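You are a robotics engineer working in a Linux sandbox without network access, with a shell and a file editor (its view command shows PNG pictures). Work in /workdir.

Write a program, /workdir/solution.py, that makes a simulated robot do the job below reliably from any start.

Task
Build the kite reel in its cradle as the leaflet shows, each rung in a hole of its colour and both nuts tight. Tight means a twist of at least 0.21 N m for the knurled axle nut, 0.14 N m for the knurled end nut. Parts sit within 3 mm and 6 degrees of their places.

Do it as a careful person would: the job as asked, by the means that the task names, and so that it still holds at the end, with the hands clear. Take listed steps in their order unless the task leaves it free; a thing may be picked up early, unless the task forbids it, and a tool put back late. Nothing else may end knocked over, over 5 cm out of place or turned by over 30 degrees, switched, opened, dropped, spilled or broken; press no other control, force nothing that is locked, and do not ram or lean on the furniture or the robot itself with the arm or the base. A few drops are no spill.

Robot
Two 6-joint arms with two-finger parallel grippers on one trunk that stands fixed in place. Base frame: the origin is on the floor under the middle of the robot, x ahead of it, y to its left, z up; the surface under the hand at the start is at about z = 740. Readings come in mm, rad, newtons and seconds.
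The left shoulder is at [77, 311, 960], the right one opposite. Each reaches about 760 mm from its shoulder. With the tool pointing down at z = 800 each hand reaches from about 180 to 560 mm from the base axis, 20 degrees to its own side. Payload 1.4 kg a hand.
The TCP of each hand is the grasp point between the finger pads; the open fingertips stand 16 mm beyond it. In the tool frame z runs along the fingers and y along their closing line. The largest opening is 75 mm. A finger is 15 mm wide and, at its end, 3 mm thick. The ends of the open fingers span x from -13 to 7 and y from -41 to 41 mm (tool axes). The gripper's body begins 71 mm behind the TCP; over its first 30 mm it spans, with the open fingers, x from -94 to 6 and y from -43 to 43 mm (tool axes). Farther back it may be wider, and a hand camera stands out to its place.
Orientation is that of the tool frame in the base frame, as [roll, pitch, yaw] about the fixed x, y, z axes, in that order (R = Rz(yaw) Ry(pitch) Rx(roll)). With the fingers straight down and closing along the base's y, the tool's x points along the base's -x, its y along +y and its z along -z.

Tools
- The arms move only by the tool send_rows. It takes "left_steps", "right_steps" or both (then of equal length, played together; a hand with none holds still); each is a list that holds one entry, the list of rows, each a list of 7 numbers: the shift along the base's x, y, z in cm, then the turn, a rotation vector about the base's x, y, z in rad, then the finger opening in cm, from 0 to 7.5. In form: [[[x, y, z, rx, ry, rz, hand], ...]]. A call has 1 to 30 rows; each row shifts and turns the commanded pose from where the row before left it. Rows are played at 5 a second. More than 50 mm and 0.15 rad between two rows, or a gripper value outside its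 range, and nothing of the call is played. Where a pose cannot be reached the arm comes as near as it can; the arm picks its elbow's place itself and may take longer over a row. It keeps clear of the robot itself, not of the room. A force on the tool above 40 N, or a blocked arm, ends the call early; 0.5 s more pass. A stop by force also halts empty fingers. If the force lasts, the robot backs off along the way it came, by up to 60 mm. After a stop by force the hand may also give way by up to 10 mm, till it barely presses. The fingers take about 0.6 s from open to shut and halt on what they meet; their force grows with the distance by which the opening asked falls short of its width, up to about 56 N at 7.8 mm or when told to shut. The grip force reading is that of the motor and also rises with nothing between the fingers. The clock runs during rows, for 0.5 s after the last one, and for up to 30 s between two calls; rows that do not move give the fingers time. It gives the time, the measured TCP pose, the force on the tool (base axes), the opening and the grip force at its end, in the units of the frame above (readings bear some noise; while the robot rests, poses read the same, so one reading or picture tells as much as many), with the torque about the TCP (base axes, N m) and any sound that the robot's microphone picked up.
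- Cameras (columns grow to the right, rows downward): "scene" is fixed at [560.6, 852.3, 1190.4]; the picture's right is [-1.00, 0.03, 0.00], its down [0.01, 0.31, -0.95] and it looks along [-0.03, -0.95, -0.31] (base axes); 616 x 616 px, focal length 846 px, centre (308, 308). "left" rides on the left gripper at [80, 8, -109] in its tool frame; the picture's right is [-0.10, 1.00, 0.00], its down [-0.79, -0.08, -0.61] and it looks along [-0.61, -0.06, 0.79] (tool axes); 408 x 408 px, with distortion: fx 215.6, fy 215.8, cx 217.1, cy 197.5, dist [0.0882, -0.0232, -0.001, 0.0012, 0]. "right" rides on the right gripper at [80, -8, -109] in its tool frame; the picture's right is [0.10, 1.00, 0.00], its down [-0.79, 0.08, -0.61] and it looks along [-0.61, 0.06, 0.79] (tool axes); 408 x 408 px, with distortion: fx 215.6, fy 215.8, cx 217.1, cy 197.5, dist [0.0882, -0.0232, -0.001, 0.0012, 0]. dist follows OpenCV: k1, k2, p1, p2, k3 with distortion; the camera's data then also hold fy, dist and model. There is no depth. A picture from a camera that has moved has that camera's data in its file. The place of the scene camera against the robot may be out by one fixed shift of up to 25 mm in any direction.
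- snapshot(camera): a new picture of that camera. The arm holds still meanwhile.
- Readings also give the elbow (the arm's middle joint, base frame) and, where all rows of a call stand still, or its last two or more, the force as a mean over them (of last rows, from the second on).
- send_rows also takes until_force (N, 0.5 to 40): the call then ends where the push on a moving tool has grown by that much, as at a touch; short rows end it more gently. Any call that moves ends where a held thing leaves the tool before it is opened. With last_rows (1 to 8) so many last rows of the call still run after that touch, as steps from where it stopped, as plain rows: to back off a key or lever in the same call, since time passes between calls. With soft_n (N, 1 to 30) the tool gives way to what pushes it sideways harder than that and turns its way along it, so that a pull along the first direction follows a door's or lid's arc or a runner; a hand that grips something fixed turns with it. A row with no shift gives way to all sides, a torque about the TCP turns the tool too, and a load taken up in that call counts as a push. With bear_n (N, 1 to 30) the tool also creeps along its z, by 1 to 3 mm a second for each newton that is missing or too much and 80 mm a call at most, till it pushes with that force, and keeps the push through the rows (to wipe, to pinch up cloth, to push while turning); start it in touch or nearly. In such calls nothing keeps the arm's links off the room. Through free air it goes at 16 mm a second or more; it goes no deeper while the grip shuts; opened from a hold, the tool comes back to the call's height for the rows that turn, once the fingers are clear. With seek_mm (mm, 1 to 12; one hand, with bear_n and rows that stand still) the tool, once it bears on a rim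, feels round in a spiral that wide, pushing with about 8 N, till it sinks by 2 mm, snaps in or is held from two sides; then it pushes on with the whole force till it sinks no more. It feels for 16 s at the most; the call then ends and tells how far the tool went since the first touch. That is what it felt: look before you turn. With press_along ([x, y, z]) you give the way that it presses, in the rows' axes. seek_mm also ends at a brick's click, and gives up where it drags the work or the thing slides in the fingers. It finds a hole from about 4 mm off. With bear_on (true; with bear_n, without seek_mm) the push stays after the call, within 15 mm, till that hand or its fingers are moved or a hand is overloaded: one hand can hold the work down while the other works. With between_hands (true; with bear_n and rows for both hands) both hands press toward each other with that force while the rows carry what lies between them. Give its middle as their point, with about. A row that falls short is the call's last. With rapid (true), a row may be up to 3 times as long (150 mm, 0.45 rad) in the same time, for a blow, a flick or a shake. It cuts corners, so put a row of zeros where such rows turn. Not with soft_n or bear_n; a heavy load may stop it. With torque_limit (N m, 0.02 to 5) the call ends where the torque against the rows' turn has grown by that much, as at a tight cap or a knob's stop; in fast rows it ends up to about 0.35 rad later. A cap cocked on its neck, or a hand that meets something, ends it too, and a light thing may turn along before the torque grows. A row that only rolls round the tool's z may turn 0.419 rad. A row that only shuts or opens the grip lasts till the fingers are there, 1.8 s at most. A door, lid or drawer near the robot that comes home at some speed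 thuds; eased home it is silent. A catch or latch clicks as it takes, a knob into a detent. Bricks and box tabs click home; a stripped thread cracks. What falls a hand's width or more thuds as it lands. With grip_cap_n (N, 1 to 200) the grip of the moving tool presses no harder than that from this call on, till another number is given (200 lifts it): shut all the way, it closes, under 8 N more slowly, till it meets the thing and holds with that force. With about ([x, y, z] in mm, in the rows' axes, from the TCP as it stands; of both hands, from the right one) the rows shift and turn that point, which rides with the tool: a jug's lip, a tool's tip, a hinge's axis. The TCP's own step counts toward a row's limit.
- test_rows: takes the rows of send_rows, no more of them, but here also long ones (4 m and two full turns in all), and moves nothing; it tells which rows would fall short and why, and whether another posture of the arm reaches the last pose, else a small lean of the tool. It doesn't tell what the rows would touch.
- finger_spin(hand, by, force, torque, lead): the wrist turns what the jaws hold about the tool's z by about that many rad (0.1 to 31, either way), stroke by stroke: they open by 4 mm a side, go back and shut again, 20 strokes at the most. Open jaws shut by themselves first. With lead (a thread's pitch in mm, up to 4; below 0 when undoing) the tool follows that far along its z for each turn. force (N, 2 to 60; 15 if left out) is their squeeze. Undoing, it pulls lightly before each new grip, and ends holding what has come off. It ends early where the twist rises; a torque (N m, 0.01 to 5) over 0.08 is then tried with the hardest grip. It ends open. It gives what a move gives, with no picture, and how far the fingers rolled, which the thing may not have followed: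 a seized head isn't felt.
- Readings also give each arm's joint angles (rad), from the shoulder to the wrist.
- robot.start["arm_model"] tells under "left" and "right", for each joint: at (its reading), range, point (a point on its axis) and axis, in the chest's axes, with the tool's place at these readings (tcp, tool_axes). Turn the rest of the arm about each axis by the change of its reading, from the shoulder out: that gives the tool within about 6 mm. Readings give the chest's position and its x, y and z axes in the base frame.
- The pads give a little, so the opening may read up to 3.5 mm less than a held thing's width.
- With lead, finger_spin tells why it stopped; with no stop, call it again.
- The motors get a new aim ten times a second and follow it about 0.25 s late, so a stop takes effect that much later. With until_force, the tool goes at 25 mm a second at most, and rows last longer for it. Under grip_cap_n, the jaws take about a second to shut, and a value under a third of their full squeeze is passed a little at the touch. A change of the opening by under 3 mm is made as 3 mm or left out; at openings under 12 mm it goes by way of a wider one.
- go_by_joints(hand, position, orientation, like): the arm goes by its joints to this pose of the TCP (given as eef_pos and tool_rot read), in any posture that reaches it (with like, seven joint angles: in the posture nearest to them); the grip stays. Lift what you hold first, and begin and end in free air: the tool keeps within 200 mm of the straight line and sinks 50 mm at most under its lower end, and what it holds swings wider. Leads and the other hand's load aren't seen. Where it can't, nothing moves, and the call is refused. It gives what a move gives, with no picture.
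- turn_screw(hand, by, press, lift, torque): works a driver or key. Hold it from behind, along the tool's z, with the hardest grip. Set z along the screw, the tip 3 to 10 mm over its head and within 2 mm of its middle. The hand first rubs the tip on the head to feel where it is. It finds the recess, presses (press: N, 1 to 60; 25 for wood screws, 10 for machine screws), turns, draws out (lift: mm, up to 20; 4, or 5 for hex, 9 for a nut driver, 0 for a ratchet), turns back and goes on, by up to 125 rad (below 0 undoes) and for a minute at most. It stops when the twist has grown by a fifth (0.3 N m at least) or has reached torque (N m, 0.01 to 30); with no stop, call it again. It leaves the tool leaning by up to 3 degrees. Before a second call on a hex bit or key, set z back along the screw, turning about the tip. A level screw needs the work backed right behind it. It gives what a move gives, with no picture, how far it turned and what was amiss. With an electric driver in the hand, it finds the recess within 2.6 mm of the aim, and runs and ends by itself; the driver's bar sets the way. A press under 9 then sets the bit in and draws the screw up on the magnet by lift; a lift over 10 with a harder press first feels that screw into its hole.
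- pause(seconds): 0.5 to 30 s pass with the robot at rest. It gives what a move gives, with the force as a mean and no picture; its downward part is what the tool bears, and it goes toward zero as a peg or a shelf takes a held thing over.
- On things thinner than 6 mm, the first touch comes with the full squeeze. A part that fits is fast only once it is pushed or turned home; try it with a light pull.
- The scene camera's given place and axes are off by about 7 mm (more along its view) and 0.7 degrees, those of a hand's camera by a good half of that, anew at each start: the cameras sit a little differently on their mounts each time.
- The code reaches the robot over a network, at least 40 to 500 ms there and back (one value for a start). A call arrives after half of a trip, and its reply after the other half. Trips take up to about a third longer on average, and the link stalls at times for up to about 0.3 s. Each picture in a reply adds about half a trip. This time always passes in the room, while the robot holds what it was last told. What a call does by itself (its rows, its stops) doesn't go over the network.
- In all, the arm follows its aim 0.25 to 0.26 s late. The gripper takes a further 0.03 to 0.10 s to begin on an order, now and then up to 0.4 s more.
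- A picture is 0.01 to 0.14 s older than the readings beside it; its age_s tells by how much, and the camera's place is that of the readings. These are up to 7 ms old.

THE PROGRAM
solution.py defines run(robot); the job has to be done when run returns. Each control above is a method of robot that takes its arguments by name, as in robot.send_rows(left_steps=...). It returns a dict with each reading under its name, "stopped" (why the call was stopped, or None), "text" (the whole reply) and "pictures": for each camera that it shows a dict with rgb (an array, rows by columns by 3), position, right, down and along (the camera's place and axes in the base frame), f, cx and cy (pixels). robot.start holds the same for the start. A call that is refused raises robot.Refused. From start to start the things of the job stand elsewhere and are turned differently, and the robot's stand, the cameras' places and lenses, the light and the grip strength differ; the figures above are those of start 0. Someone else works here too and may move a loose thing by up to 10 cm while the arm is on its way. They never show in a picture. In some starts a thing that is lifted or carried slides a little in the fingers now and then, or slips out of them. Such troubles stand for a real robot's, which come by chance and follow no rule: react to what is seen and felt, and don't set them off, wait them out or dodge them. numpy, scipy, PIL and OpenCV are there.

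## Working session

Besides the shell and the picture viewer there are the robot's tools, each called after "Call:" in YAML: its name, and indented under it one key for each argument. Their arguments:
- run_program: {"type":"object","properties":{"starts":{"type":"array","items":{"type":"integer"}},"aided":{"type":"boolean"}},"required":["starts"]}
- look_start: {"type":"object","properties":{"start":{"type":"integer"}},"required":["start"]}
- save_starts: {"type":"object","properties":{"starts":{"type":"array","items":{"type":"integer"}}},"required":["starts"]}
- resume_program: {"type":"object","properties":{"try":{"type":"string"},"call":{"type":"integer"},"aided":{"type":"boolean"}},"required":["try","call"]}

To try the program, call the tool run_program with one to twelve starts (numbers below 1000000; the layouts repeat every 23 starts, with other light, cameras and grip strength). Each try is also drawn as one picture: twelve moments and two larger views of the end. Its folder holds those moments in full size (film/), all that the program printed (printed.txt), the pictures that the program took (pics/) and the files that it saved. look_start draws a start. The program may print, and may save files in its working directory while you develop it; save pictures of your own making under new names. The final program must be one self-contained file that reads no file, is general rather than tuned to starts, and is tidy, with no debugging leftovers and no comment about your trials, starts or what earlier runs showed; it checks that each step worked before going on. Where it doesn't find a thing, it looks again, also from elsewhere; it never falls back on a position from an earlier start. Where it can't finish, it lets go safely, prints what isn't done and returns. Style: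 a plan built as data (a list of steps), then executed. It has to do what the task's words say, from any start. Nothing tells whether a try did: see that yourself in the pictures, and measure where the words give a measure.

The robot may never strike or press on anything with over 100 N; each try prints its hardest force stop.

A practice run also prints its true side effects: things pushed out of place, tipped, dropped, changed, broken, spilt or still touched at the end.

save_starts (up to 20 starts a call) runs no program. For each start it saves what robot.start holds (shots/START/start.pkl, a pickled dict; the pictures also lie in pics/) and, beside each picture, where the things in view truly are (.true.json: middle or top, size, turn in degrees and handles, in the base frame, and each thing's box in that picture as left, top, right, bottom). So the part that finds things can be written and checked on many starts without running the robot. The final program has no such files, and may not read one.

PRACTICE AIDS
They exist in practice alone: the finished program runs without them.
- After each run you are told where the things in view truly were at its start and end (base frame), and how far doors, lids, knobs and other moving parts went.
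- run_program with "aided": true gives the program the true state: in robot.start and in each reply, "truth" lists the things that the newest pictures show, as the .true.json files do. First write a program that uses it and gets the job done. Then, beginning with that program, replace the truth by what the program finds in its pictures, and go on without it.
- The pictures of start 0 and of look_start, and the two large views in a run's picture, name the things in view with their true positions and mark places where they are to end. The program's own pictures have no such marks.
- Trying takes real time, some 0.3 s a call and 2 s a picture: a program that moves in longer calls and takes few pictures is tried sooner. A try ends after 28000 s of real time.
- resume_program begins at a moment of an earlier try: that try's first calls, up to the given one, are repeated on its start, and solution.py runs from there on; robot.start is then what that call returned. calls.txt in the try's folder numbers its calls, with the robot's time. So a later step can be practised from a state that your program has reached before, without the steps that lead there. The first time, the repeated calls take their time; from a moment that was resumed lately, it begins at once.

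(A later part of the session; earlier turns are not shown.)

```bash
cd /workdir; wc -l src/*; cat src/00_head* src/10_geo* src/20_solids* src/25_kinds*
```

```text
   17 src/00_head.py
  151 src/10_geometry.py
  135 src/20_solids.py
   67 src/25_kinds.py
   98 src/30_vision.py
  224 src/35_fit.py
  207 src/40_find.py
  250 src/50_arm.py
  189 src/60_survey.py
  195 src/70_grips.py
  389 src/75_handling.py
  107 src/80_plan.py
   42 src/90_run.py
 2071 total
"""Builds the kite reel in its cradle."""
from contextlib import suppress
from copy import copy
from dataclasses import dataclass
from functools import partial
from itertools import chain, islice, product

import cv2
import numpy as np
from numpy import radians as rad
from numpy.linalg import norm
from scipy.optimize import least_squares
from scipy.sparse.csgraph import dijkstra
from scipy.spatial import ConvexHull
from scipy.spatial.transform import Rotation


# ----------------------------------------------------------------------------
# Frames (4x4, may be stacked) and the arm's kinematics
# ----------------------------------------------------------------------------
X, Y, Z = 0, 1, 2
SIDE = {"left": 1.0, "right": -1.0}
UPPER_ARM, FOREARM, WRIST, ELBOW_BEND = 264.0, 252.3, 73.9, 0.24
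TCP_FROM_WRIST = np.array([44.0, 0.0, 166.4])
JOINT_LOW = np.array([-2.5, -1.535, -0.205, -1.535, -1.535, -2.059])
JOINT_HIGH = np.array([2.5, 2.059, 2.814, 1.535, 1.535, 2.059])
SWING_BACKLASH = rad(0.09)


def turn(axis, angle):
    angle = np.asarray(angle, float)
    i, j = (axis + 1) % 3, (axis + 2) % 3
    m = np.zeros(angle.shape + (4, 4))
    m[..., axis, axis] = m[..., 3, 3] = 1.0
    m[..., i, i] = m[..., j, j] = np.cos(angle)
    m[..., j, i] = np.sin(angle)
    m[..., i, j] = -m[..., j, i]
    return m


def shift(*xyz):
    """A translation, given as one vector or as x, y, z."""
    v = np.asarray(xyz[0], float) if len(xyz) == 1 else np.stack(np.broadcast_arrays(*xyz), -1)
    m = np.tile(np.eye(4), v.shape[:-1] + (1, 1))
    m[..., :3, 3] = v
    return m


def nudge(six):
    """A small change of pose: three shifts and a rotation vector."""
    m = shift(six[:3])
    m[:3, :3] = cv2.Rodrigues(np.array(six[3:], float))[0]
    return m


def inverse(pose):
    return np.linalg.inv(pose)


def place(pose):
    return pose[..., :3, 3]


def carry(pose, points):
    return points @ np.swapaxes(pose[..., :3, :3], -1, -2) + pose[..., None, :3, 3]


def rotation_between(a, b):
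    return Rotation.from_matrix(b[:3, :3] @ a[:3, :3].T).as_rotvec()


def tilt_of(pose):
    return np.arccos(np.clip(pose[2, 2], -1, 1))


def yaw_of(pose):
    return np.arctan2(pose[1, 0], pose[0, 0])


def unit(v):
    return v / np.maximum(norm(v, axis=-1, keepdims=True), 1e-9)


def circle(radius, z=0.0, count=24):
    a = np.arange(count) * 2 * np.pi / count
    return np.stack([radius * np.cos(a), radius * np.sin(a), np.full(count, float(z))], 1)


def leaning(heading, tilt, roll=0.0):
    """Fingers down, then swung by tilt toward heading, the camera underneath."""
    return turn(Z, heading) @ turn(Y, np.pi - np.asarray(tilt)) @ turn(Z, roll)


def drawn(tool, back, up):
    """The tool drawn back along its fingers and raised."""
    return shift(np.array([0, 0, up]) - back * tool[..., :3, 2]) @ tool


def links(q):
    """Frames of elbow, forearm end, wrist and tool, from the arm's base."""
    q = np.moveaxis(np.asarray(q, float), -1, 0)
    elbow = turn(Z, q[0]) @ shift(20, 0, 0) @ turn(Y, q[1]) @ shift(0, 0, UPPER_ARM)
    forearm = elbow @ turn(Y, q[2]) @ shift(0, 0, FOREARM)
    wrist = forearm @ turn(Y, q[3] + ELBOW_BEND) @ shift(0, 0, WRIST)
    return elbow, forearm, wrist, wrist @ turn(X, q[4]) @ turn(Z, q[5]) @ shift(TCP_FROM_WRIST)


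def joints(tool):
    """Joint angles for tool poses given from the arm's base, and the reach to spare."""
    w = place(tool @ shift(-TCP_FROM_WRIST))
    swing = np.arctan2(w[..., 1], w[..., 0])
    m = turn(Z, -swing) @ tool
    pitch = np.arctan2(m[..., 0, 2], m[..., 2, 2]) % (2 * np.pi)
    out = np.hypot(w[..., 0], w[..., 1]) - 20 - WRIST * np.sin(pitch)
    up = w[..., 2] - WRIST * np.cos(pitch)
    far = np.hypot(out, up)
    bend = np.arccos(np.clip((far**2 - UPPER_ARM**2 - FOREARM**2) / (2 * UPPER_ARM * FOREARM), -1, 1))
    lean = np.arctan2(out, up) - np.arctan2(FOREARM * np.sin(bend), UPPER_ARM + FOREARM * np.cos(bend))
    q = [swing, lean, bend, pitch - lean - bend - ELBOW_BEND,
         -np.arcsin(np.clip(m[..., 1, 2], -1, 1)), np.arctan2(m[..., 1, 0], m[..., 1, 1])]
    return np.stack(q, -1), UPPER_ARM + FOREARM - far


class ArmModel:
    """How the readings of one arm relate to where its tool and camera truly are."""

    # Joint zeros, base shift, camera mount and how much the joints sag.
    EXPECTED = np.r_[rad([0, -0.45, -0.3, 0.5, 0, 0]), np.zeros(9), rad(1)]
    SPREAD = np.r_[rad([1, 0.5, 0.5, 3.5, 2.5, 3.5]), [20, 10, 5], [3, 3, 6], rad([0.35] * 3), rad(0.25)]

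    def __init__(self, hand):
        self.read_base = shift(60, 300 * SIDE[hand], 960)
        self.read_mount = np.eye(4)
        self.wood = USUAL_WOOD
        self.set(self.EXPECTED)

    def set(self, errors):
        self.errors = errors
        self.base = shift(errors[6:9]) @ self.read_base
        self.mount = self.read_mount @ nudge(errors[9:15])

    def joint_error(self, q):
        _, lean, bend, nod, wag, roll = np.moveaxis(q, -1, 0)
        out, down = np.sin(lean + bend + nod + ELBOW_BEND), np.cos(lean + bend + nod + ELBOW_BEND)
        sag = [0 * lean,
               0.44 * np.sin(lean) + 0.27 * np.sin(lean + bend) + 0.09 * out * np.cos(wag),
               0.18 * np.sin(lean + bend) + 0.21 * out * np.cos(wag),
               0.23 * out * np.cos(wag) + 0.50 * down * np.cos(roll),
               0.18 * down * np.sin(wag) - 0.39 * down * np.sin(roll),
               0.57 * down * np.sin(wag) * np.cos(roll) - 0.22 * out * np.sin(roll)]
        return self.errors[:6] + self.errors[15] * np.stack(sag, -1)

    def true_joints(self, read_tool):
        q = joints(inverse(self.read_base) @ read_tool)[0]
        return q + self.joint_error(q)

    def read_tool(self, q):
        return self.read_base @ links(q - self.joint_error(q - self.errors[:6]))[3]

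    def tool(self, q):
        return self.base @ links(q)[3]

    def solve(self, tool, spare=2.0):
        """True joint angles for tool poses, and whether the arm can take them."""
        q, reach = joints(inverse(self.base) @ tool)
        read = q - self.errors[:6]
        inside = (read > JOINT_LOW + 0.05) & (read < JOINT_HIGH - 0.05)
        return q, inside.all(-1) & (reach > spare)


# ----------------------------------------------------------------------------
# Shapes of the kit and of the hands
# ----------------------------------------------------------------------------
BENCH = 740.0
DISC_TOP = BENCH + 52.7
PIN_TOP = BENCH + 110.0
AXLE_SHOULDER = BENCH + 138.0
AXLE_TOP = BENCH + 233.7
HOLE_CIRCLE = 52.0
HOLES = circle(HOLE_CIRCLE, count=8)
HOLE_COLOURS = ["red", "green"] * 4


class Solid:
    """A convex body, kept as its corners and its faces."""

    def __init__(self, corners, faces=None):
        self.corners = np.asarray(corners, float)
        self.faces = np.unique(ConvexHull(self.corners).equations.round(6), axis=0) if faces is None else faces

    def at(self, pose):
        return Solid(carry(pose, self.corners), self.faces @ inverse(pose))

    def distance(self, points):
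        return (points @ self.faces[:, :3].T + self.faces[:, 3]).max(-1)

    def hides(self, points, eye, margin):
        """Which points lie behind this body, grown by margin, as seen from eye."""
        start = self.faces[:, :3] @ eye + self.faces[:, 3] - margin
        rate = (points - eye) @ self.faces[:, :3].T
        share = -start / np.where(np.abs(rate) < 1e-9, 1e-9, rate)
        enter = np.where(rate < 0, share, 0).max(-1)
        leave = np.where(rate < 0, 1, share).min(-1)
        return enter < np.minimum(leave, 1)


@dataclass
class Drum:
    """A round piece of a thing, about the thing's z; flat where low equals high, not looked for without paint."""
    radius: float
    low: float
    high: float
    paint: str
    centre: tuple = (0.0, 0.0, 0.0)

    def __post_init__(self):
        self.middle = np.add(self.centre, [0, 0, (self.low + self.high) / 2])
        ends = [circle(self.radius, z, 12) + self.centre for z in (self.low, self.high)]
        self.solid = Solid(np.vstack(ends)) if self.high > self.low else None

    def skin(self, step=6.0):
        """Points all over the side and the ends."""
        rings = [(self.radius, z) for z in np.linspace(self.low, self.high, int((self.high - self.low) / step) + 2)]
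        rings += [(r, z) for r in np.arange(self.radius - 1.5 * step, 2, -1.5 * step) for z in (self.low, self.high)]
        return np.vstack([circle(r, z, int(6.3 * r / step) + 2) for r, z in rings]) + self.centre

    def shows_outline(self, eye, pixel):
        return self.paint and (self.solid or self.radius * unit(eye - self.middle)[2] > 1.2 * pixel)

    def outline(self, eye, step):
        """Points along the outline as seen from eye, and the outline's direction there."""
        eye = eye - self.centre
        facing = np.arctan2(eye[1], eye[0])
        half = np.arccos(min(self.radius / norm(eye[:2]), 1.0))
        points, along = [], []
        for z, side in ((self.high, 1), (self.low, -1))[:2 if self.solid else 1]:
            first, last = (half, 2 * np.pi - half) if (eye[2] - z) * side > 0 else (-half, half)
            first, last = (first, last) if self.solid else (0, 2 * np.pi)
            a = facing + spread(first, last, min(step / self.radius, 0.5))
            points.append(np.c_[self.radius * np.cos(a), self.radius * np.sin(a), 0 * a + z])
            along.append(np.c_[-np.sin(a), np.cos(a), 0 * a])
        for a in (facing - half, facing + half) if self.solid else ():
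            z = spread(self.low, self.high, step)
            points.append(np.c_[0 * z + self.radius * np.cos(a), 0 * z + self.radius * np.sin(a), z])
            along.append(np.tile([0.0, 0.0, 1.0], (len(z), 1)))
        return np.vstack(points) + self.centre, np.vstack(along)


class Wire:
    """An outline given as a chain of points round a middle."""
    solid = None

    def __init__(self, chain, middle, paint):
        self.chain, self.middle, self.paint = np.asarray(chain, float), np.asarray(middle, float), paint

    def shows_outline(self, eye, pixel):
        return True

    def outline(self, eye, step):
        pieces = [(a + np.outer(spread(0, 1, 0.5 * step / norm(b - a)), b - a), unit(b - a))
                  for a, b in zip(self.chain, self.chain[1:])]
        return np.vstack([p for p, _ in pieces]), np.vstack([0 * p + along for p, along in pieces])


def spread(first, last, step):
    count = max(1, int(round((last - first) / step)))
    return first + (np.arange(count) + 0.5) * (last - first) / count


def slab(profile, half_width, middle=0.0):
    """A solid from its (x, z) profile in the tool frame."""
    return Solid([(x, middle + y, z) for x, z in profile for y in (-half_width, half_width)])


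FINGER = Solid([(x, y, z) for x, z, thick in ((7.3, 14.8, 3), (-5, 16, 3), (-13, 12, 4), (7.3, -16, 10), (7.3, -46, 21),
                                              (7.3, -71, 25), (-92, -71, 25)) for y in (0, thick)])
PALM = slab([(6, -71), (-94, -71), (-94, -101), (6, -101)], 44)
MOTOR = slab([(-12, -101), (-76, -101), (-76, -200), (-12, -200)], 33)
CAMERA = {hand: slab([(100.5, -123), (88, -105), (70, -118), (83, -136)], 13, 8 * s) for hand, s in SIDE.items()}
CAMERA_ROD = {hand: slab([(86, -112), (86, -128), (-14, -152), (-14, -134)], 8, 6 * s) for hand, s in SIDE.items()}
CAMERA_SQUINT = rad(52.4)


def hand_solids(hand, gap):
    """The two fingers, then the rest of the hand, in the tool frame."""
    finger = FINGER.at(shift(0, gap / 2, 0))
    return [finger, finger.at(np.diag([1.0, -1, 1, 1])), PALM, MOTOR, CAMERA[hand], CAMERA_ROD[hand]]


FINGER_EDGE = np.array([(-26, 0, -14.5), (-12, 0, 6.2), (-2.8, 0, 15.4), (7.3, 0.15, 14.8), (7.3, 2.57, 14.8),
                        (7.3, 3.95, 8), (7.3, 5.9, -4), (7.3, 9.45, -18)])


def finger_edges(gap):
    """The ends of both fingers as their own camera sees them, in the tool frame."""
    return [Wire((FINGER_EDGE + [0, gap / 2, 0]) * [1, s, 1], (3, s * (gap / 2 + 1.5), -5), "dark") for s in (1, -1)]


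RINGS = [Drum(11.0, 0, 0, colour, hole) for hole, colour in zip(HOLES, HOLE_COLOURS)]
DISC = Drum(75.0, -40, 0, None)
AXLE = [Drum(2.87, 97, AXLE_TOP - DISC_TOP, "metal")]
SLEEVED_AXLE = [Drum(2.87, 169, AXLE_TOP - DISC_TOP, "metal"), Drum(13.6, 95.8, 164.8, "black")]
REEL_POINTS = np.vstack([DISC.skin(9), Drum(4.0, 0, AXLE_TOP - DISC_TOP, None).skin(5)])


@dataclass(eq=False)
class Kind:
    """A kind of part, about its middle, and the ways to grip it, the liked ones first.

    Tilts are the fingers' angle to the part's axis, bites how far they reach down from its top,
    and leads how far the axis lies ahead of the TCP."""
    name: str
    drums: list
    width: float
    height: float
    rests: tuple
    squeeze: float
    tilts: tuple
    bites: tuple
    leads: tuple
    turns: int = 72
    reversible: bool = True

    def __post_init__(self):
        self.radius = max(drum.radius for drum in self.drums)
        self.paint, self.thin = self.drums[0].paint, self.height < 6
        self.skin = np.vstack([drum.skin() for drum in self.drums if drum.solid])


def bore(radius, z, centre=(0.0, 0.0, 0.0)):
    return Drum(radius, z, z, "dark", centre)


def rung(colour):
    drums = [Drum(6.9, -24.3, 24.3, colour), Drum(3.9, 24.3, 33, "pale"), Drum(3.9, -33, -24.3, "pale")]
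    return Kind(colour + " rung", drums, 13.5, 67, (8,), 42, (58, 52, 64, 70), (29,), (2, 7, 11.5))


def washer(name, drums, height, squeeze):
    return Kind(name, drums, 2 * drums[0].radius, height, (15, 8, 0), squeeze, (52, 56, 46, 60), (8, 5.5, height - 2), (7,))


RUNGS = {colour: rung(colour) for colour in ("red", "green")}
HUB = Kind("hub tube", [Drum(10.8, -24.6, 24.6, "pale")], 21.5, 50, (0, 8), 20, (59, 63, 67, 71), (29, 21, 14), (3, 7, 11))
CHEEK = Kind("top cheek", [Drum(15.4, -2, 11.3, "blue"), Drum(75, -11.5, -2, None), Drum(70.3, -2, -2, "blue"),
                           *(bore(3.9, -2, hole) for hole in HOLES)],
             30.5, 23, (0,), 50, (56, 53, 59, 61), (9, 6.5), (6,), turns=8, reversible=False)
STEEL = washer("steel washer", [Drum(13.8, -1.3, 1.3, "steel"), bore(3.9, 1.3)], 4, 20)
NYLON = washer("nylon washer", [Drum(10.7, -1.7, 1.7, "nylon"), bore(3.1, 1.7)], 4, 16)
GUARD = washer("finger guard", [Drum(25.7, -2.3, 2.3, "yellow")], 5, 20)
SLEEVE = Kind("rubber sleeve", [Drum(13.6, -34.5, 34.5, "black")], 26.5, 70, (0, 8), 15,
              (60, 65, 70, 75), (45, 32, 21, 14), (4, 8, 12))
AXLE_NUT = Kind("axle nut", [Drum(14.6, -4.5, 6.2, "brass"), Drum(8.5, -7, -4.5, None), bore(4, 6.2)], 29, 14, (0, 8), 28,
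                (52, 55, 46, 58), (10, 7.5, 5), (7,))
END_NUT = Kind("end nut", [Drum(13.5, -9, 7, "red")], 26.5, 19, (0, 8), 22, (52, 55, 46, 58), (15, 12, 9.5), (7,), reversible=False)
KIT = {CHEEK: 1, GUARD: 1, SLEEVE: 1, RUNGS["red"]: 4, RUNGS["green"]: 4, AXLE_NUT: 1, END_NUT: 1, HUB: 1, NYLON: 1, STEEL: 1}


@dataclass(eq=False)
class Part:
    """One part of the kit and where it was last seen."""
    kind: Kind
    pose: np.ndarray
    fitted: bool = False

    def solids(self, pose=None):
        return [drum.solid.at(self.pose if pose is None else pose) for drum in self.kind.drums if drum.solid]

    def points(self):
        return carry(self.pose, self.kind.skin)
```

```bash
cd /workdir; cat src/50_arm* src/60_survey*
```

```text
# ----------------------------------------------------------------------------
# Moving an arm
# ----------------------------------------------------------------------------
class Trouble(Exception):
    """A step did not go as it should."""


class Lost(Trouble):
    """A part is not where it was taken to be."""


class Stopped(Trouble):
    """The robot ended a move early."""


LINK_RADIUS = 42.0
ROOMY = 30.0
NOWHERE = np.empty((0, 6))
RANDOM = np.random.default_rng(0)


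def line(first, last, step):
    """Poses along the straight way between two, the first left out."""
    swing = rotation_between(first, last)
    count = int(np.ceil(max(norm(place(last) - place(first)), 200 * norm(swing), 1e-6) / step))
    share = np.arange(1, count + 1)[:, None] / count
    poses = shift(place(first) + share * (place(last) - place(first)))
    poses[:, :3, :3] = Rotation.from_rotvec(share * swing).as_matrix() @ first[:3, :3]
    return poses


class Arm:
    """One arm, in true coordinates. What it carries is its load, at the pose grasp in the tool frame."""

    def __init__(self, robot, hand):
        self.robot, self.hand, self.model = robot, hand, ArmModel(hand)
        self.load, self.grasp = None, None
        self.slack = np.zeros(6)
        self.note(robot.start)
        self.sync()
        self.opening = min(self.gap, 75.0)
        self.model.read_mount = inverse(self.read) @ camera_pose(robot.start["pictures"][hand])
        self.model.set(self.model.errors)

    def note(self, reply):
        self.read = shift(reply[self.hand + "_eef_pos"])
        self.read[:3, :3] = Rotation.from_euler("xyz", reply[self.hand + "_tool_rot"]).as_matrix()
        self.gap, self.squeeze = reply[self.hand + "_finger_gap"], reply[self.hand + "_finger_force"]
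        self.moment = np.array(reply[self.hand + "_moment"], float)

    @property
    def q(self):
        return self.model.true_joints(self.read) + self.slack

    @property
    def tool(self):
        return self.model.tool(self.q)

    @property
    def aimed(self):
        return self.model.tool(self.aim)

    def sync(self):
        """Takes the aim to be where the tool is; only right while it presses on nothing."""
        self.aim, self.read_aim = self.q, self.read

    def bearing(self, points):
        away = np.asarray(points)[..., :2] - place(self.model.base)[:2]
        return np.arctan2(away[..., 1], away[..., 0])

    def posture(self, swing, reach, height, tilt):
        """Joint angles with the tool in line with the arm, from the arm's base."""
        return joints(turn(Z, swing) @ shift(reach, 0, height) @ leaning(0, tilt))[0]

    def solids(self, gap=None):
        carried = self.load.solids(self.grasp) if self.load else []
        return hand_solids(self.hand, self.gap if gap is None else gap) + carried

    def bones(self, q):
        """Shoulder, elbow, forearm end and wrist."""
        frames = [self.model.base @ frame for frame in links(q)[:3]]
        return np.stack([0 * place(frames[0]) + place(self.model.base)] + [place(frame) for frame in frames], -2)

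    def points(self, q=None):
        """The arm as an obstacle to the other one."""
        q = self.q if q is None else q
        bones = self.bones(q)
        spine = np.vstack([np.linspace(a, b, 8) for a, b in zip(bones, bones[1:])])
        skin = (spine[:, None] + LINK_RADIUS * np.r_[np.eye(3), -np.eye(3)]).reshape(-1, 3)
        corners = [(solid.corners[:, None] + solid.corners).reshape(-1, 3) / 2 for solid in self.solids()]
        return np.vstack([skin, carry(self.model.tool(q), np.unique(np.vstack(corners).round(-1), axis=0))])

    def clearance(self, q, cloud, solids=None):
        """For each set of joint angles, the least room between the arm and the cloud or the bench."""
        solids = self.solids() if solids is None else solids
        q = np.atleast_2d(q)
        if len(q) > 200:
            return np.concatenate([self.clearance(part, cloud, solids) for part in np.array_split(q, 2)])
        tool = self.model.tool(q)
        corners = np.vstack([solid.corners for solid in solids])
        world = carry(tool, corners)
        room = np.minimum(world[..., 2].min(-1) - BENCH, ROOMY)
        near = cloud[((cloud > world.min((0, 1)) - ROOMY) & (cloud < world.max((0, 1)) + ROOMY)).all(-1)]
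        local = carry(inverse(tool), near)
        pose, point = np.nonzero(((local > corners.min(0) - ROOMY) & (local < corners.max(0) + ROOMY)).all(-1))
        local = local[pose, point]
        for solid in solids:
            np.minimum.at(room, pose, solid.distance(local))
        tall = cloud[cloud[:, 2] > BENCH + 75][::2]
        bones = self.bones(q)
        for a, b in zip(bones.swapaxes(0, 1)[1:], bones.swapaxes(0, 1)[2:]) if len(tall) else ():
            away, along = tall - a[:, None], (b - a)[:, None]
            share = np.clip((away * along).sum(-1, keepdims=True) / (along**2).sum(-1, keepdims=True), 0, 1)
            room = np.minimum(room, norm(away - share * along, axis=-1).min(-1) - LINK_RADIUS)
        return room

    def play(self, q, openings=None, hold=0, **options):
        """Sends the arm through these joint angles, from where it was last aimed."""
        q = np.reshape(q, (-1, 6))
        motor, swing, slack = q.copy(), self.aim[0], self.aim[0] - self.model.true_joints(self.read_aim)[0]
        for row in motor:
            if abs(row[0] - swing) > 0.3 * SWING_BACKLASH:
                swing, slack = row[0], -SWING_BACKLASH * np.sign(row[0] - swing)
            row[0] -= slack
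        reads = [self.read_aim, *self.model.read_tool(motor)]
        rows = []
        for a, b, opening in zip(reads, reads[1:], openings or [self.opening] * len(q)):
            step = np.r_[(place(b) - place(a)) / 10, rotation_between(a, b)]
            count = int(max(norm(step[:3]) / 4.5, norm(step[3:]) / 0.14)) + 1
            self.opening = opening
            rows += [np.r_[step / count, opening / 10].tolist()] * count
        rows += [[0.0] * 6 + [self.opening / 10]] * hold
        swing, before = self.q[0], self.q[0] - self.slack[0]
        for first in range(0, len(rows), 30):
            reply = self.robot.send_rows(**{self.hand + "_steps": [rows[first:first + 30]]}, **options)
            self.note(reply)
            stopped = reply["stopped"] or ("held back by its reach or by the other arm" if "out of reach" in reply["text"] else "")
            if stopped:
                break
        after = self.q[0] - self.slack[0]
        for angle in [a for a in motor[:, 0] if min(abs(a - before), abs(a - after)) > 2 * SWING_BACKLASH] + [after]:
            swing = np.clip(swing, angle - SWING_BACKLASH, angle + SWING_BACKLASH)
        self.slack = np.r_[swing - after, np.zeros(5)]
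        self.aim, self.read_aim = q[-1] if len(q) else self.aim, reads[-1]
        if stopped:
            self.sync()
        if self.load and (self.gap < 0.5 * self.load.kind.width or "left the tool" in stopped):
            kind, self.load = self.load.kind, None
            self.set_fingers(min(kind.width + 12, 75))
            raise Lost(f"the {kind.name} slipped out of the fingers")
        if stopped:
            raise Stopped(f"the {self.hand} arm was {stopped.split(';')[0]}")

    def feel_for_hole(self):
        """Has the robot search round with the load, which bears on a rim, and push it in."""
        with suppress(Stopped):
            self.play(NOWHERE, hold=3, bear_n=5, seek_mm=4, press_along=[0, 0, -1])
        self.sync()

    def set_fingers(self, opening, **options):
        if opening != self.opening or options:
            self.opening = float(opening)
            self.play(NOWHERE, hold=1, **options)

    def slide(self, tool, step=12.0, hold=0):
        """A straight move of the aim."""
        q, possible = self.model.solve(line(self.aimed, tool, step), spare=-3.0)
        if not possible[-1]:
            raise Trouble(f"the {self.hand} arm cannot reach that far")
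        self.play(q, hold=hold)

    def settle(self, tool, step=12.0, within=1.0, tries=3):
        """A straight move through free air that ends where the tool is measured to be there."""
        for _ in range(tries):
            self.sync()
            self.slide(tool, step, hold=1)
            if norm((place(self.tool) - place(tool)) * [1, 1, 0.7]) < within:
                break
        self.sync()

    def retreats(self, q):
        """Postures beside, behind and above q, with the tool turned alike."""
        aside = np.vstack([circle(50, count=6), np.outer([0, -120, -230], [1, 0, 0])]) @ turn(Z, q[0])[:3, :3].T
        tools = shift(np.vstack([aside + [0, 0, up] for up in (25, 80, 160, 250)])) @ self.model.tool(q)
        vias, possible = self.model.solve(tools)
        return vias[possible & (place(tools)[:, 2] < BENCH + 380)]

    def between(self, a, b, step):
        """Joint angles from a to b, easing in and out."""
        length = max(norm(place(self.model.tool(a)) - place(self.model.tool(b))), 260 * np.abs(b - a).max())
        share = np.linspace(0, 1, int(1.4 * length / step) + 3)[1:, None]
        return a + (b - a) * share**2 * (3 - 2 * share)

    def route(self, goal, cloud, margin):
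        """The shortest chain of postures to the goal that keeps the margin, or None."""
        ends = np.array([self.q, goal])
        vias = np.vstack([self.retreats(q) for q in ends] + [self.posture(q[0], 300, 90, 1.0)[None] for q in ends])
        nodes = np.vstack([ends, vias[self.clearance(vias, cloud) > 0.6 * margin]])
        spots, spare = place(self.model.tool(nodes)), self.clearance(ends, cloud)
        cost = 80 + norm(spots[:, None] - spots, axis=-1) + 120 * norm(nodes[:, None] - nodes, axis=-1)
        checked = set()
        while True:
            total, before = dijkstra(cost, indices=1, return_predecessors=True)
            if np.isinf(total[0]):
                return None
            way = [0]
            while way[-1] != 1:
                way.append(before[way[-1]])
            fresh = [pair for pair in zip(way, way[1:]) if pair not in checked]
            if not fresh:
                return nodes[way]
            i, j = fresh[0]
            q = self.between(nodes[i], nodes[j], 16)
            gone = norm(place(self.model.tool(q))[:, None] - spots[:2], axis=-1)
            if np.any(self.clearance(q, cloud) < np.minimum(margin, (spare - 1.5 + 0.15 * gone).min(-1))):
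                cost[i, j] = cost[j, i] = np.inf
            checked |= {(i, j), (j, i)}

    def travel(self, goal, cloud, margin=20.0):
        way = self.route(goal, cloud, margin)
        way = self.route(goal, cloud, margin / 2.5) if way is None else way
        if way is None:
            raise Trouble(f"the {self.hand} arm has no clear way")
        self.sync()
        step = 32.0 if self.load else 44.0
        self.play(np.vstack([self.between(a, b, step) for a, b in zip(way, way[1:])]), hold=2)
        self.sync()
        if norm(place(self.tool) - place(self.model.tool(goal))) > 20:
            raise Stopped(f"the {self.hand} arm did not arrive")

    def look(self):
        picture = self.robot.snapshot(camera=self.hand)["pictures"][self.hand]
        return View(picture, self.model, self.hand, self.gap, self.slack)

    def viewpoints(self, points, distance, elevation, azimuth, roll=0.0, count=3000):
        """Joint angles from which the camera sees all the points. Each range is (low, high)."""
        distance, elevation, azimuth, sway, dip, roll = (
            RANDOM.uniform(*span, count) for span in (distance, elevation, azimuth, (-0.7, 0.7), (0, 0.65), (-roll, roll)))
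        ray = np.stack([np.cos(elevation) * np.cos(azimuth), np.cos(elevation) * np.sin(azimuth), -np.sin(elevation)], -1)
        tools = leaning(azimuth + sway, CAMERA_SQUINT + dip - elevation, roll)
        tools[:, :3, 3] = points.mean(0) - distance[:, None] * ray - place(tools @ self.model.mount)
        q, possible = self.model.solve(tools, spare=5.0)
        q, tools = q[possible], tools[possible]
        ahead = carry(inverse(tools @ self.model.mount), points)
        seen = (np.abs(ahead[..., :2]) < 0.72 * ahead[..., 2:]).all(-1)
        for solid in self.solids()[:3]:
            seen &= ~solid.hides(carry(inverse(tools), points), place(self.model.mount), 4.0)
        return q[seen.all(-1)]


# ----------------------------------------------------------------------------
# Getting to know the arms and the bench
# ----------------------------------------------------------------------------
PARKED = (-0.45, 230, 70, 0.3)
FACING_WALL = (0.0, 400, 150, 1.2)
# Postures to look over the bench from: inward swing, reach, height over the shoulder, tilt.
NEAR_LOOKS = [(0.0, 300, 80, 0.15), (0.25, 370, 80, 0.3), (0.5, 310, 80, 0.3)]
FAR_LOOKS = [(0.55, 480, 60, 0.45), (0.25, 490, 50, 0.42), (0.0, 470, 50, 0.36)]


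class Workshop:
    """The two arms and all that is known about the bench."""

    def __init__(self, robot):
        self.arms = [Arm(robot, hand) for hand in ("right", "left")]
        self.disc, self.bench = None, None
        self.views, self.parts, self.unseen = [], [], []

    def other(self, arm):
        return self.arms[arm is self.arms[0]]

    def standing(self, without=None):
        return [part for part in self.parts if part is not without and all(part is not arm.load for arm in self.arms)]

    def loose(self, kind):
        return [part for part in self.parts if part.kind is kind and not part.fitted]

    def cloud(self, arm, without=None):
        """Points on all that the arm must not touch, with a wide berth for the other arm's upper part."""
        other = self.other(arm).points()
        points = [other, other[other[:, 0] < 380] + [0, 45 * SIDE[arm.hand], 0]] + [part.points() for part in self.standing(without)]
        points += [] if self.disc is None else [carry(self.disc, REEL_POINTS)]
        return np.vstack(points + ([self.bench.points(self.parts)] if self.bench else []))

    def screens(self, without=None):
        """The bodies that may hide a thing from a camera."""
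        return [solid for part in self.standing(without) for solid in part.solids()] + [DISC.solid.at(self.disc @ shift(0, 0, -7))]

    def strike(self, arm, posture):
        swing, *rest = posture
        q = arm.posture(-SIDE[arm.hand] * swing, *rest)
        if np.abs(q - arm.q).max() > 0.06:
            arm.travel(q, self.cloud(arm))

    def park(self, arm):
        self.strike(arm, PARKED)

    def ring_pixels(self, view):
        """Where the rings lie in a view, numbered as in the other views; None if they don't show."""
        seen = sight_disc(view)
        if seen is None:
            return None
        if self.disc is None:
            self.disc = shift(*place(seen)[:2], DISC_TOP) @ turn(Z, yaw_of(seen))
        quarters = np.round(rotation_between(seen, self.disc)[2] / (np.pi / 2))
        return view.project(carry(seen @ turn(Z, quarters * np.pi / 2), HOLES))

    def calibrate_arm(self, arm):
        """Finds the arm's errors from its own fingertips and from the rings, coming nearer as they get known."""
        tips, rings = [], []

        def look():
            self.views.append(arm.look())
            pixels = self.ring_pixels(self.views[-1])
            rings.extend([] if pixels is None else [(self.views[-1], pixels)])

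        def refit():
            while True:
                self.disc, off = calibrate(arm.model, self.disc, rings, tips, loose=arm is self.arms[0])
                if len(rings) <= 5 or off.max() < 0.4:
                    return
                del rings[off.argmax()]

        for swing in (0.0, 0.4, -0.3):
            self.strike(arm, (swing, *FACING_WALL[1:]))
            for opening in (75, 36):
                arm.set_fingers(opening)
                view = arm.look()
                seen = sight_fingers(view)
                tips += [] if seen is None else [(view, *seen)]
            if len(tips) >= 2:
                break
        arm.set_fingers(0)
        for posture in NEAR_LOOKS + [(swing, 400, 110, 0.55) for swing in (0.3, 0.6, 0.9, 0.0)]:
            if posture in NEAR_LOOKS or not rings:
                self.strike(arm, posture)
                look()
        if not rings or not tips:
            raise Trouble(f"the {arm.hand} camera does not find the reel or its own fingers")
        for distance, margin in [((270, 340), 30)] * 2 + [((210, 280), 20)] * 3 + [((170, 230), 10)] * 8:
            if len(rings) >= 9 and margin == 10:
                break
            refit()
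            bearing = arm.bearing(place(self.disc))
            q = arm.viewpoints(carry(self.disc, 1.2 * HOLES), distance, rad([25, 70]), bearing + rad([-45, 45]), roll=0.5)
            wide = self.cloud(arm) + [0, 0, margin]
            wide = np.vstack([wide + offset for offset in circle(margin, count=4)])
            q = q[:400][(arm.clearance(q[:400], wide) > 25) & (place(arm.model.tool(q[:400]))[:, 2] > BENCH + 125 + margin)]
            if len(q):
                novelty = norm((q[:, None] - [view.q for view, _ in rings]) * [2, 1, 1, 1, 1, 0.7], axis=-1).min(-1)
                arm.travel(q[novelty.argmax()], wide)
                look()
        if len(rings) < 6:
            raise Trouble(f"the {arm.hand} camera sees the reel too poorly")
        refit()
        wood = carry(self.disc, circle(30))
        arm.model.wood = np.median(np.vstack([lookup(view.colour, view.project(wood)) for view, _ in rings]), axis=0)
        self.look_over(arm, FAR_LOOKS)
        for view in self.views:
            view.locate()

    def look_over(self, arm, postures):
        arm.set_fingers(0)
        for posture in postures:
            self.strike(arm, posture)
            self.views.append(arm.look())
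        self.park(arm)

    def peer(self, arm, spot, distance, elevation):
        """A list with a picture of the spot, or an empty one if the arm finds no free place to take it from."""
        cloud, screens = self.cloud(arm), self.screens()
        q = arm.viewpoints(spot + circle(50, count=4), distance, rad(elevation), arm.bearing(spot) + rad([-50, 50]))[:80]
        q = q[(arm.clearance(q, cloud) > 25) & (place(arm.model.tool(q))[:, 2] > BENCH + 130)] if len(q) else q
        if not len(q):
            return []
        eyes = place(arm.model.tool(q) @ arm.model.mount)
        arm.travel(q[sum(solid.hides(eyes, spot, 3.0) for solid in screens).argmin()], cloud)
        return [arm.look()]

    def look_closer(self, spots):
        """Takes a picture of each spot from above, with the nearer arm."""
        for arm in self.arms:
            for spot in spots:
                if arm is min(self.arms, key=lambda arm: norm(spot - place(arm.model.base))):
                    self.views += self.peer(arm, spot, (200, 320), (45, 85))
            self.park(arm)

    def inspect(self, spot):
        """Pictures of a spot on the reel from the side, by both arms."""
        views = []
        for arm in self.arms:
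            views += self.peer(arm, spot, (170, 250), (20, 40))
            self.park(arm)
        return views

    def missing(self):
        return [kind for kind, count in KIT.items() if count > sum(part.kind is kind for part in self.parts)]

    def find_parts(self, kinds):
        """Finds the loose parts of these kinds anew in the pictures at hand."""
        for kind in kinds:
            def wanted(spot):
                return self.bench.wanted(spot) and all(apart(Part(kind, shift(spot)), part) for part in self.parts)

            known = self.loose(kind)
            self.parts = [part for part in self.parts if part not in known]
            count = KIT[kind] - sum(part.kind is kind for part in self.parts)
            self.parts += find(kind, count, self.views, wanted, self.screens(), [part.pose for part in known]) if count else []
        for part in (part for kind in RUNGS.values() if kind in kinds for part in self.loose(kind)):
            score, again = examine(part.kind, [part.pose], self.views, self.screens(part))
            part.pose = bedded(again).pose if score > 0.4 else part.pose
        self.bench.note_under(part for part in self.parts if not part.fitted)

    def take_stock(self):
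        """Maps the bench and finds all loose parts, looking from more places while some are missing."""
        self.bench = BenchMap(self.views, self.disc)
        self.find_parts(list(KIT))
        for radius in (200, 300, 130):
            if self.missing():
                spots = carry(self.disc, circle(radius, BENCH - DISC_TOP, 10) @ turn(Z, radius)[:3, :3])
                self.look_closer([spot for spot in spots if self.bench.wanted(spot)])
                self.find_parts(self.missing())

    def find_again(self, part):
        """Finds a part anew that has just been moved to about its noted pose."""
        self.views = []
        self.look_closer([place(part.pose)] * 3)
        self.find_parts([part.kind])
        if part.kind in self.missing():
            raise Lost(f"the {part.kind.name} is not where it was left")
        return min(self.loose(part.kind), key=lambda found: norm(place(found.pose) - place(part.pose)))

    def survey_again(self):
        self.views = []
        for arm in self.arms:
            self.look_over(arm, NEAR_LOOKS + FAR_LOOKS)
        self.take_stock()
```

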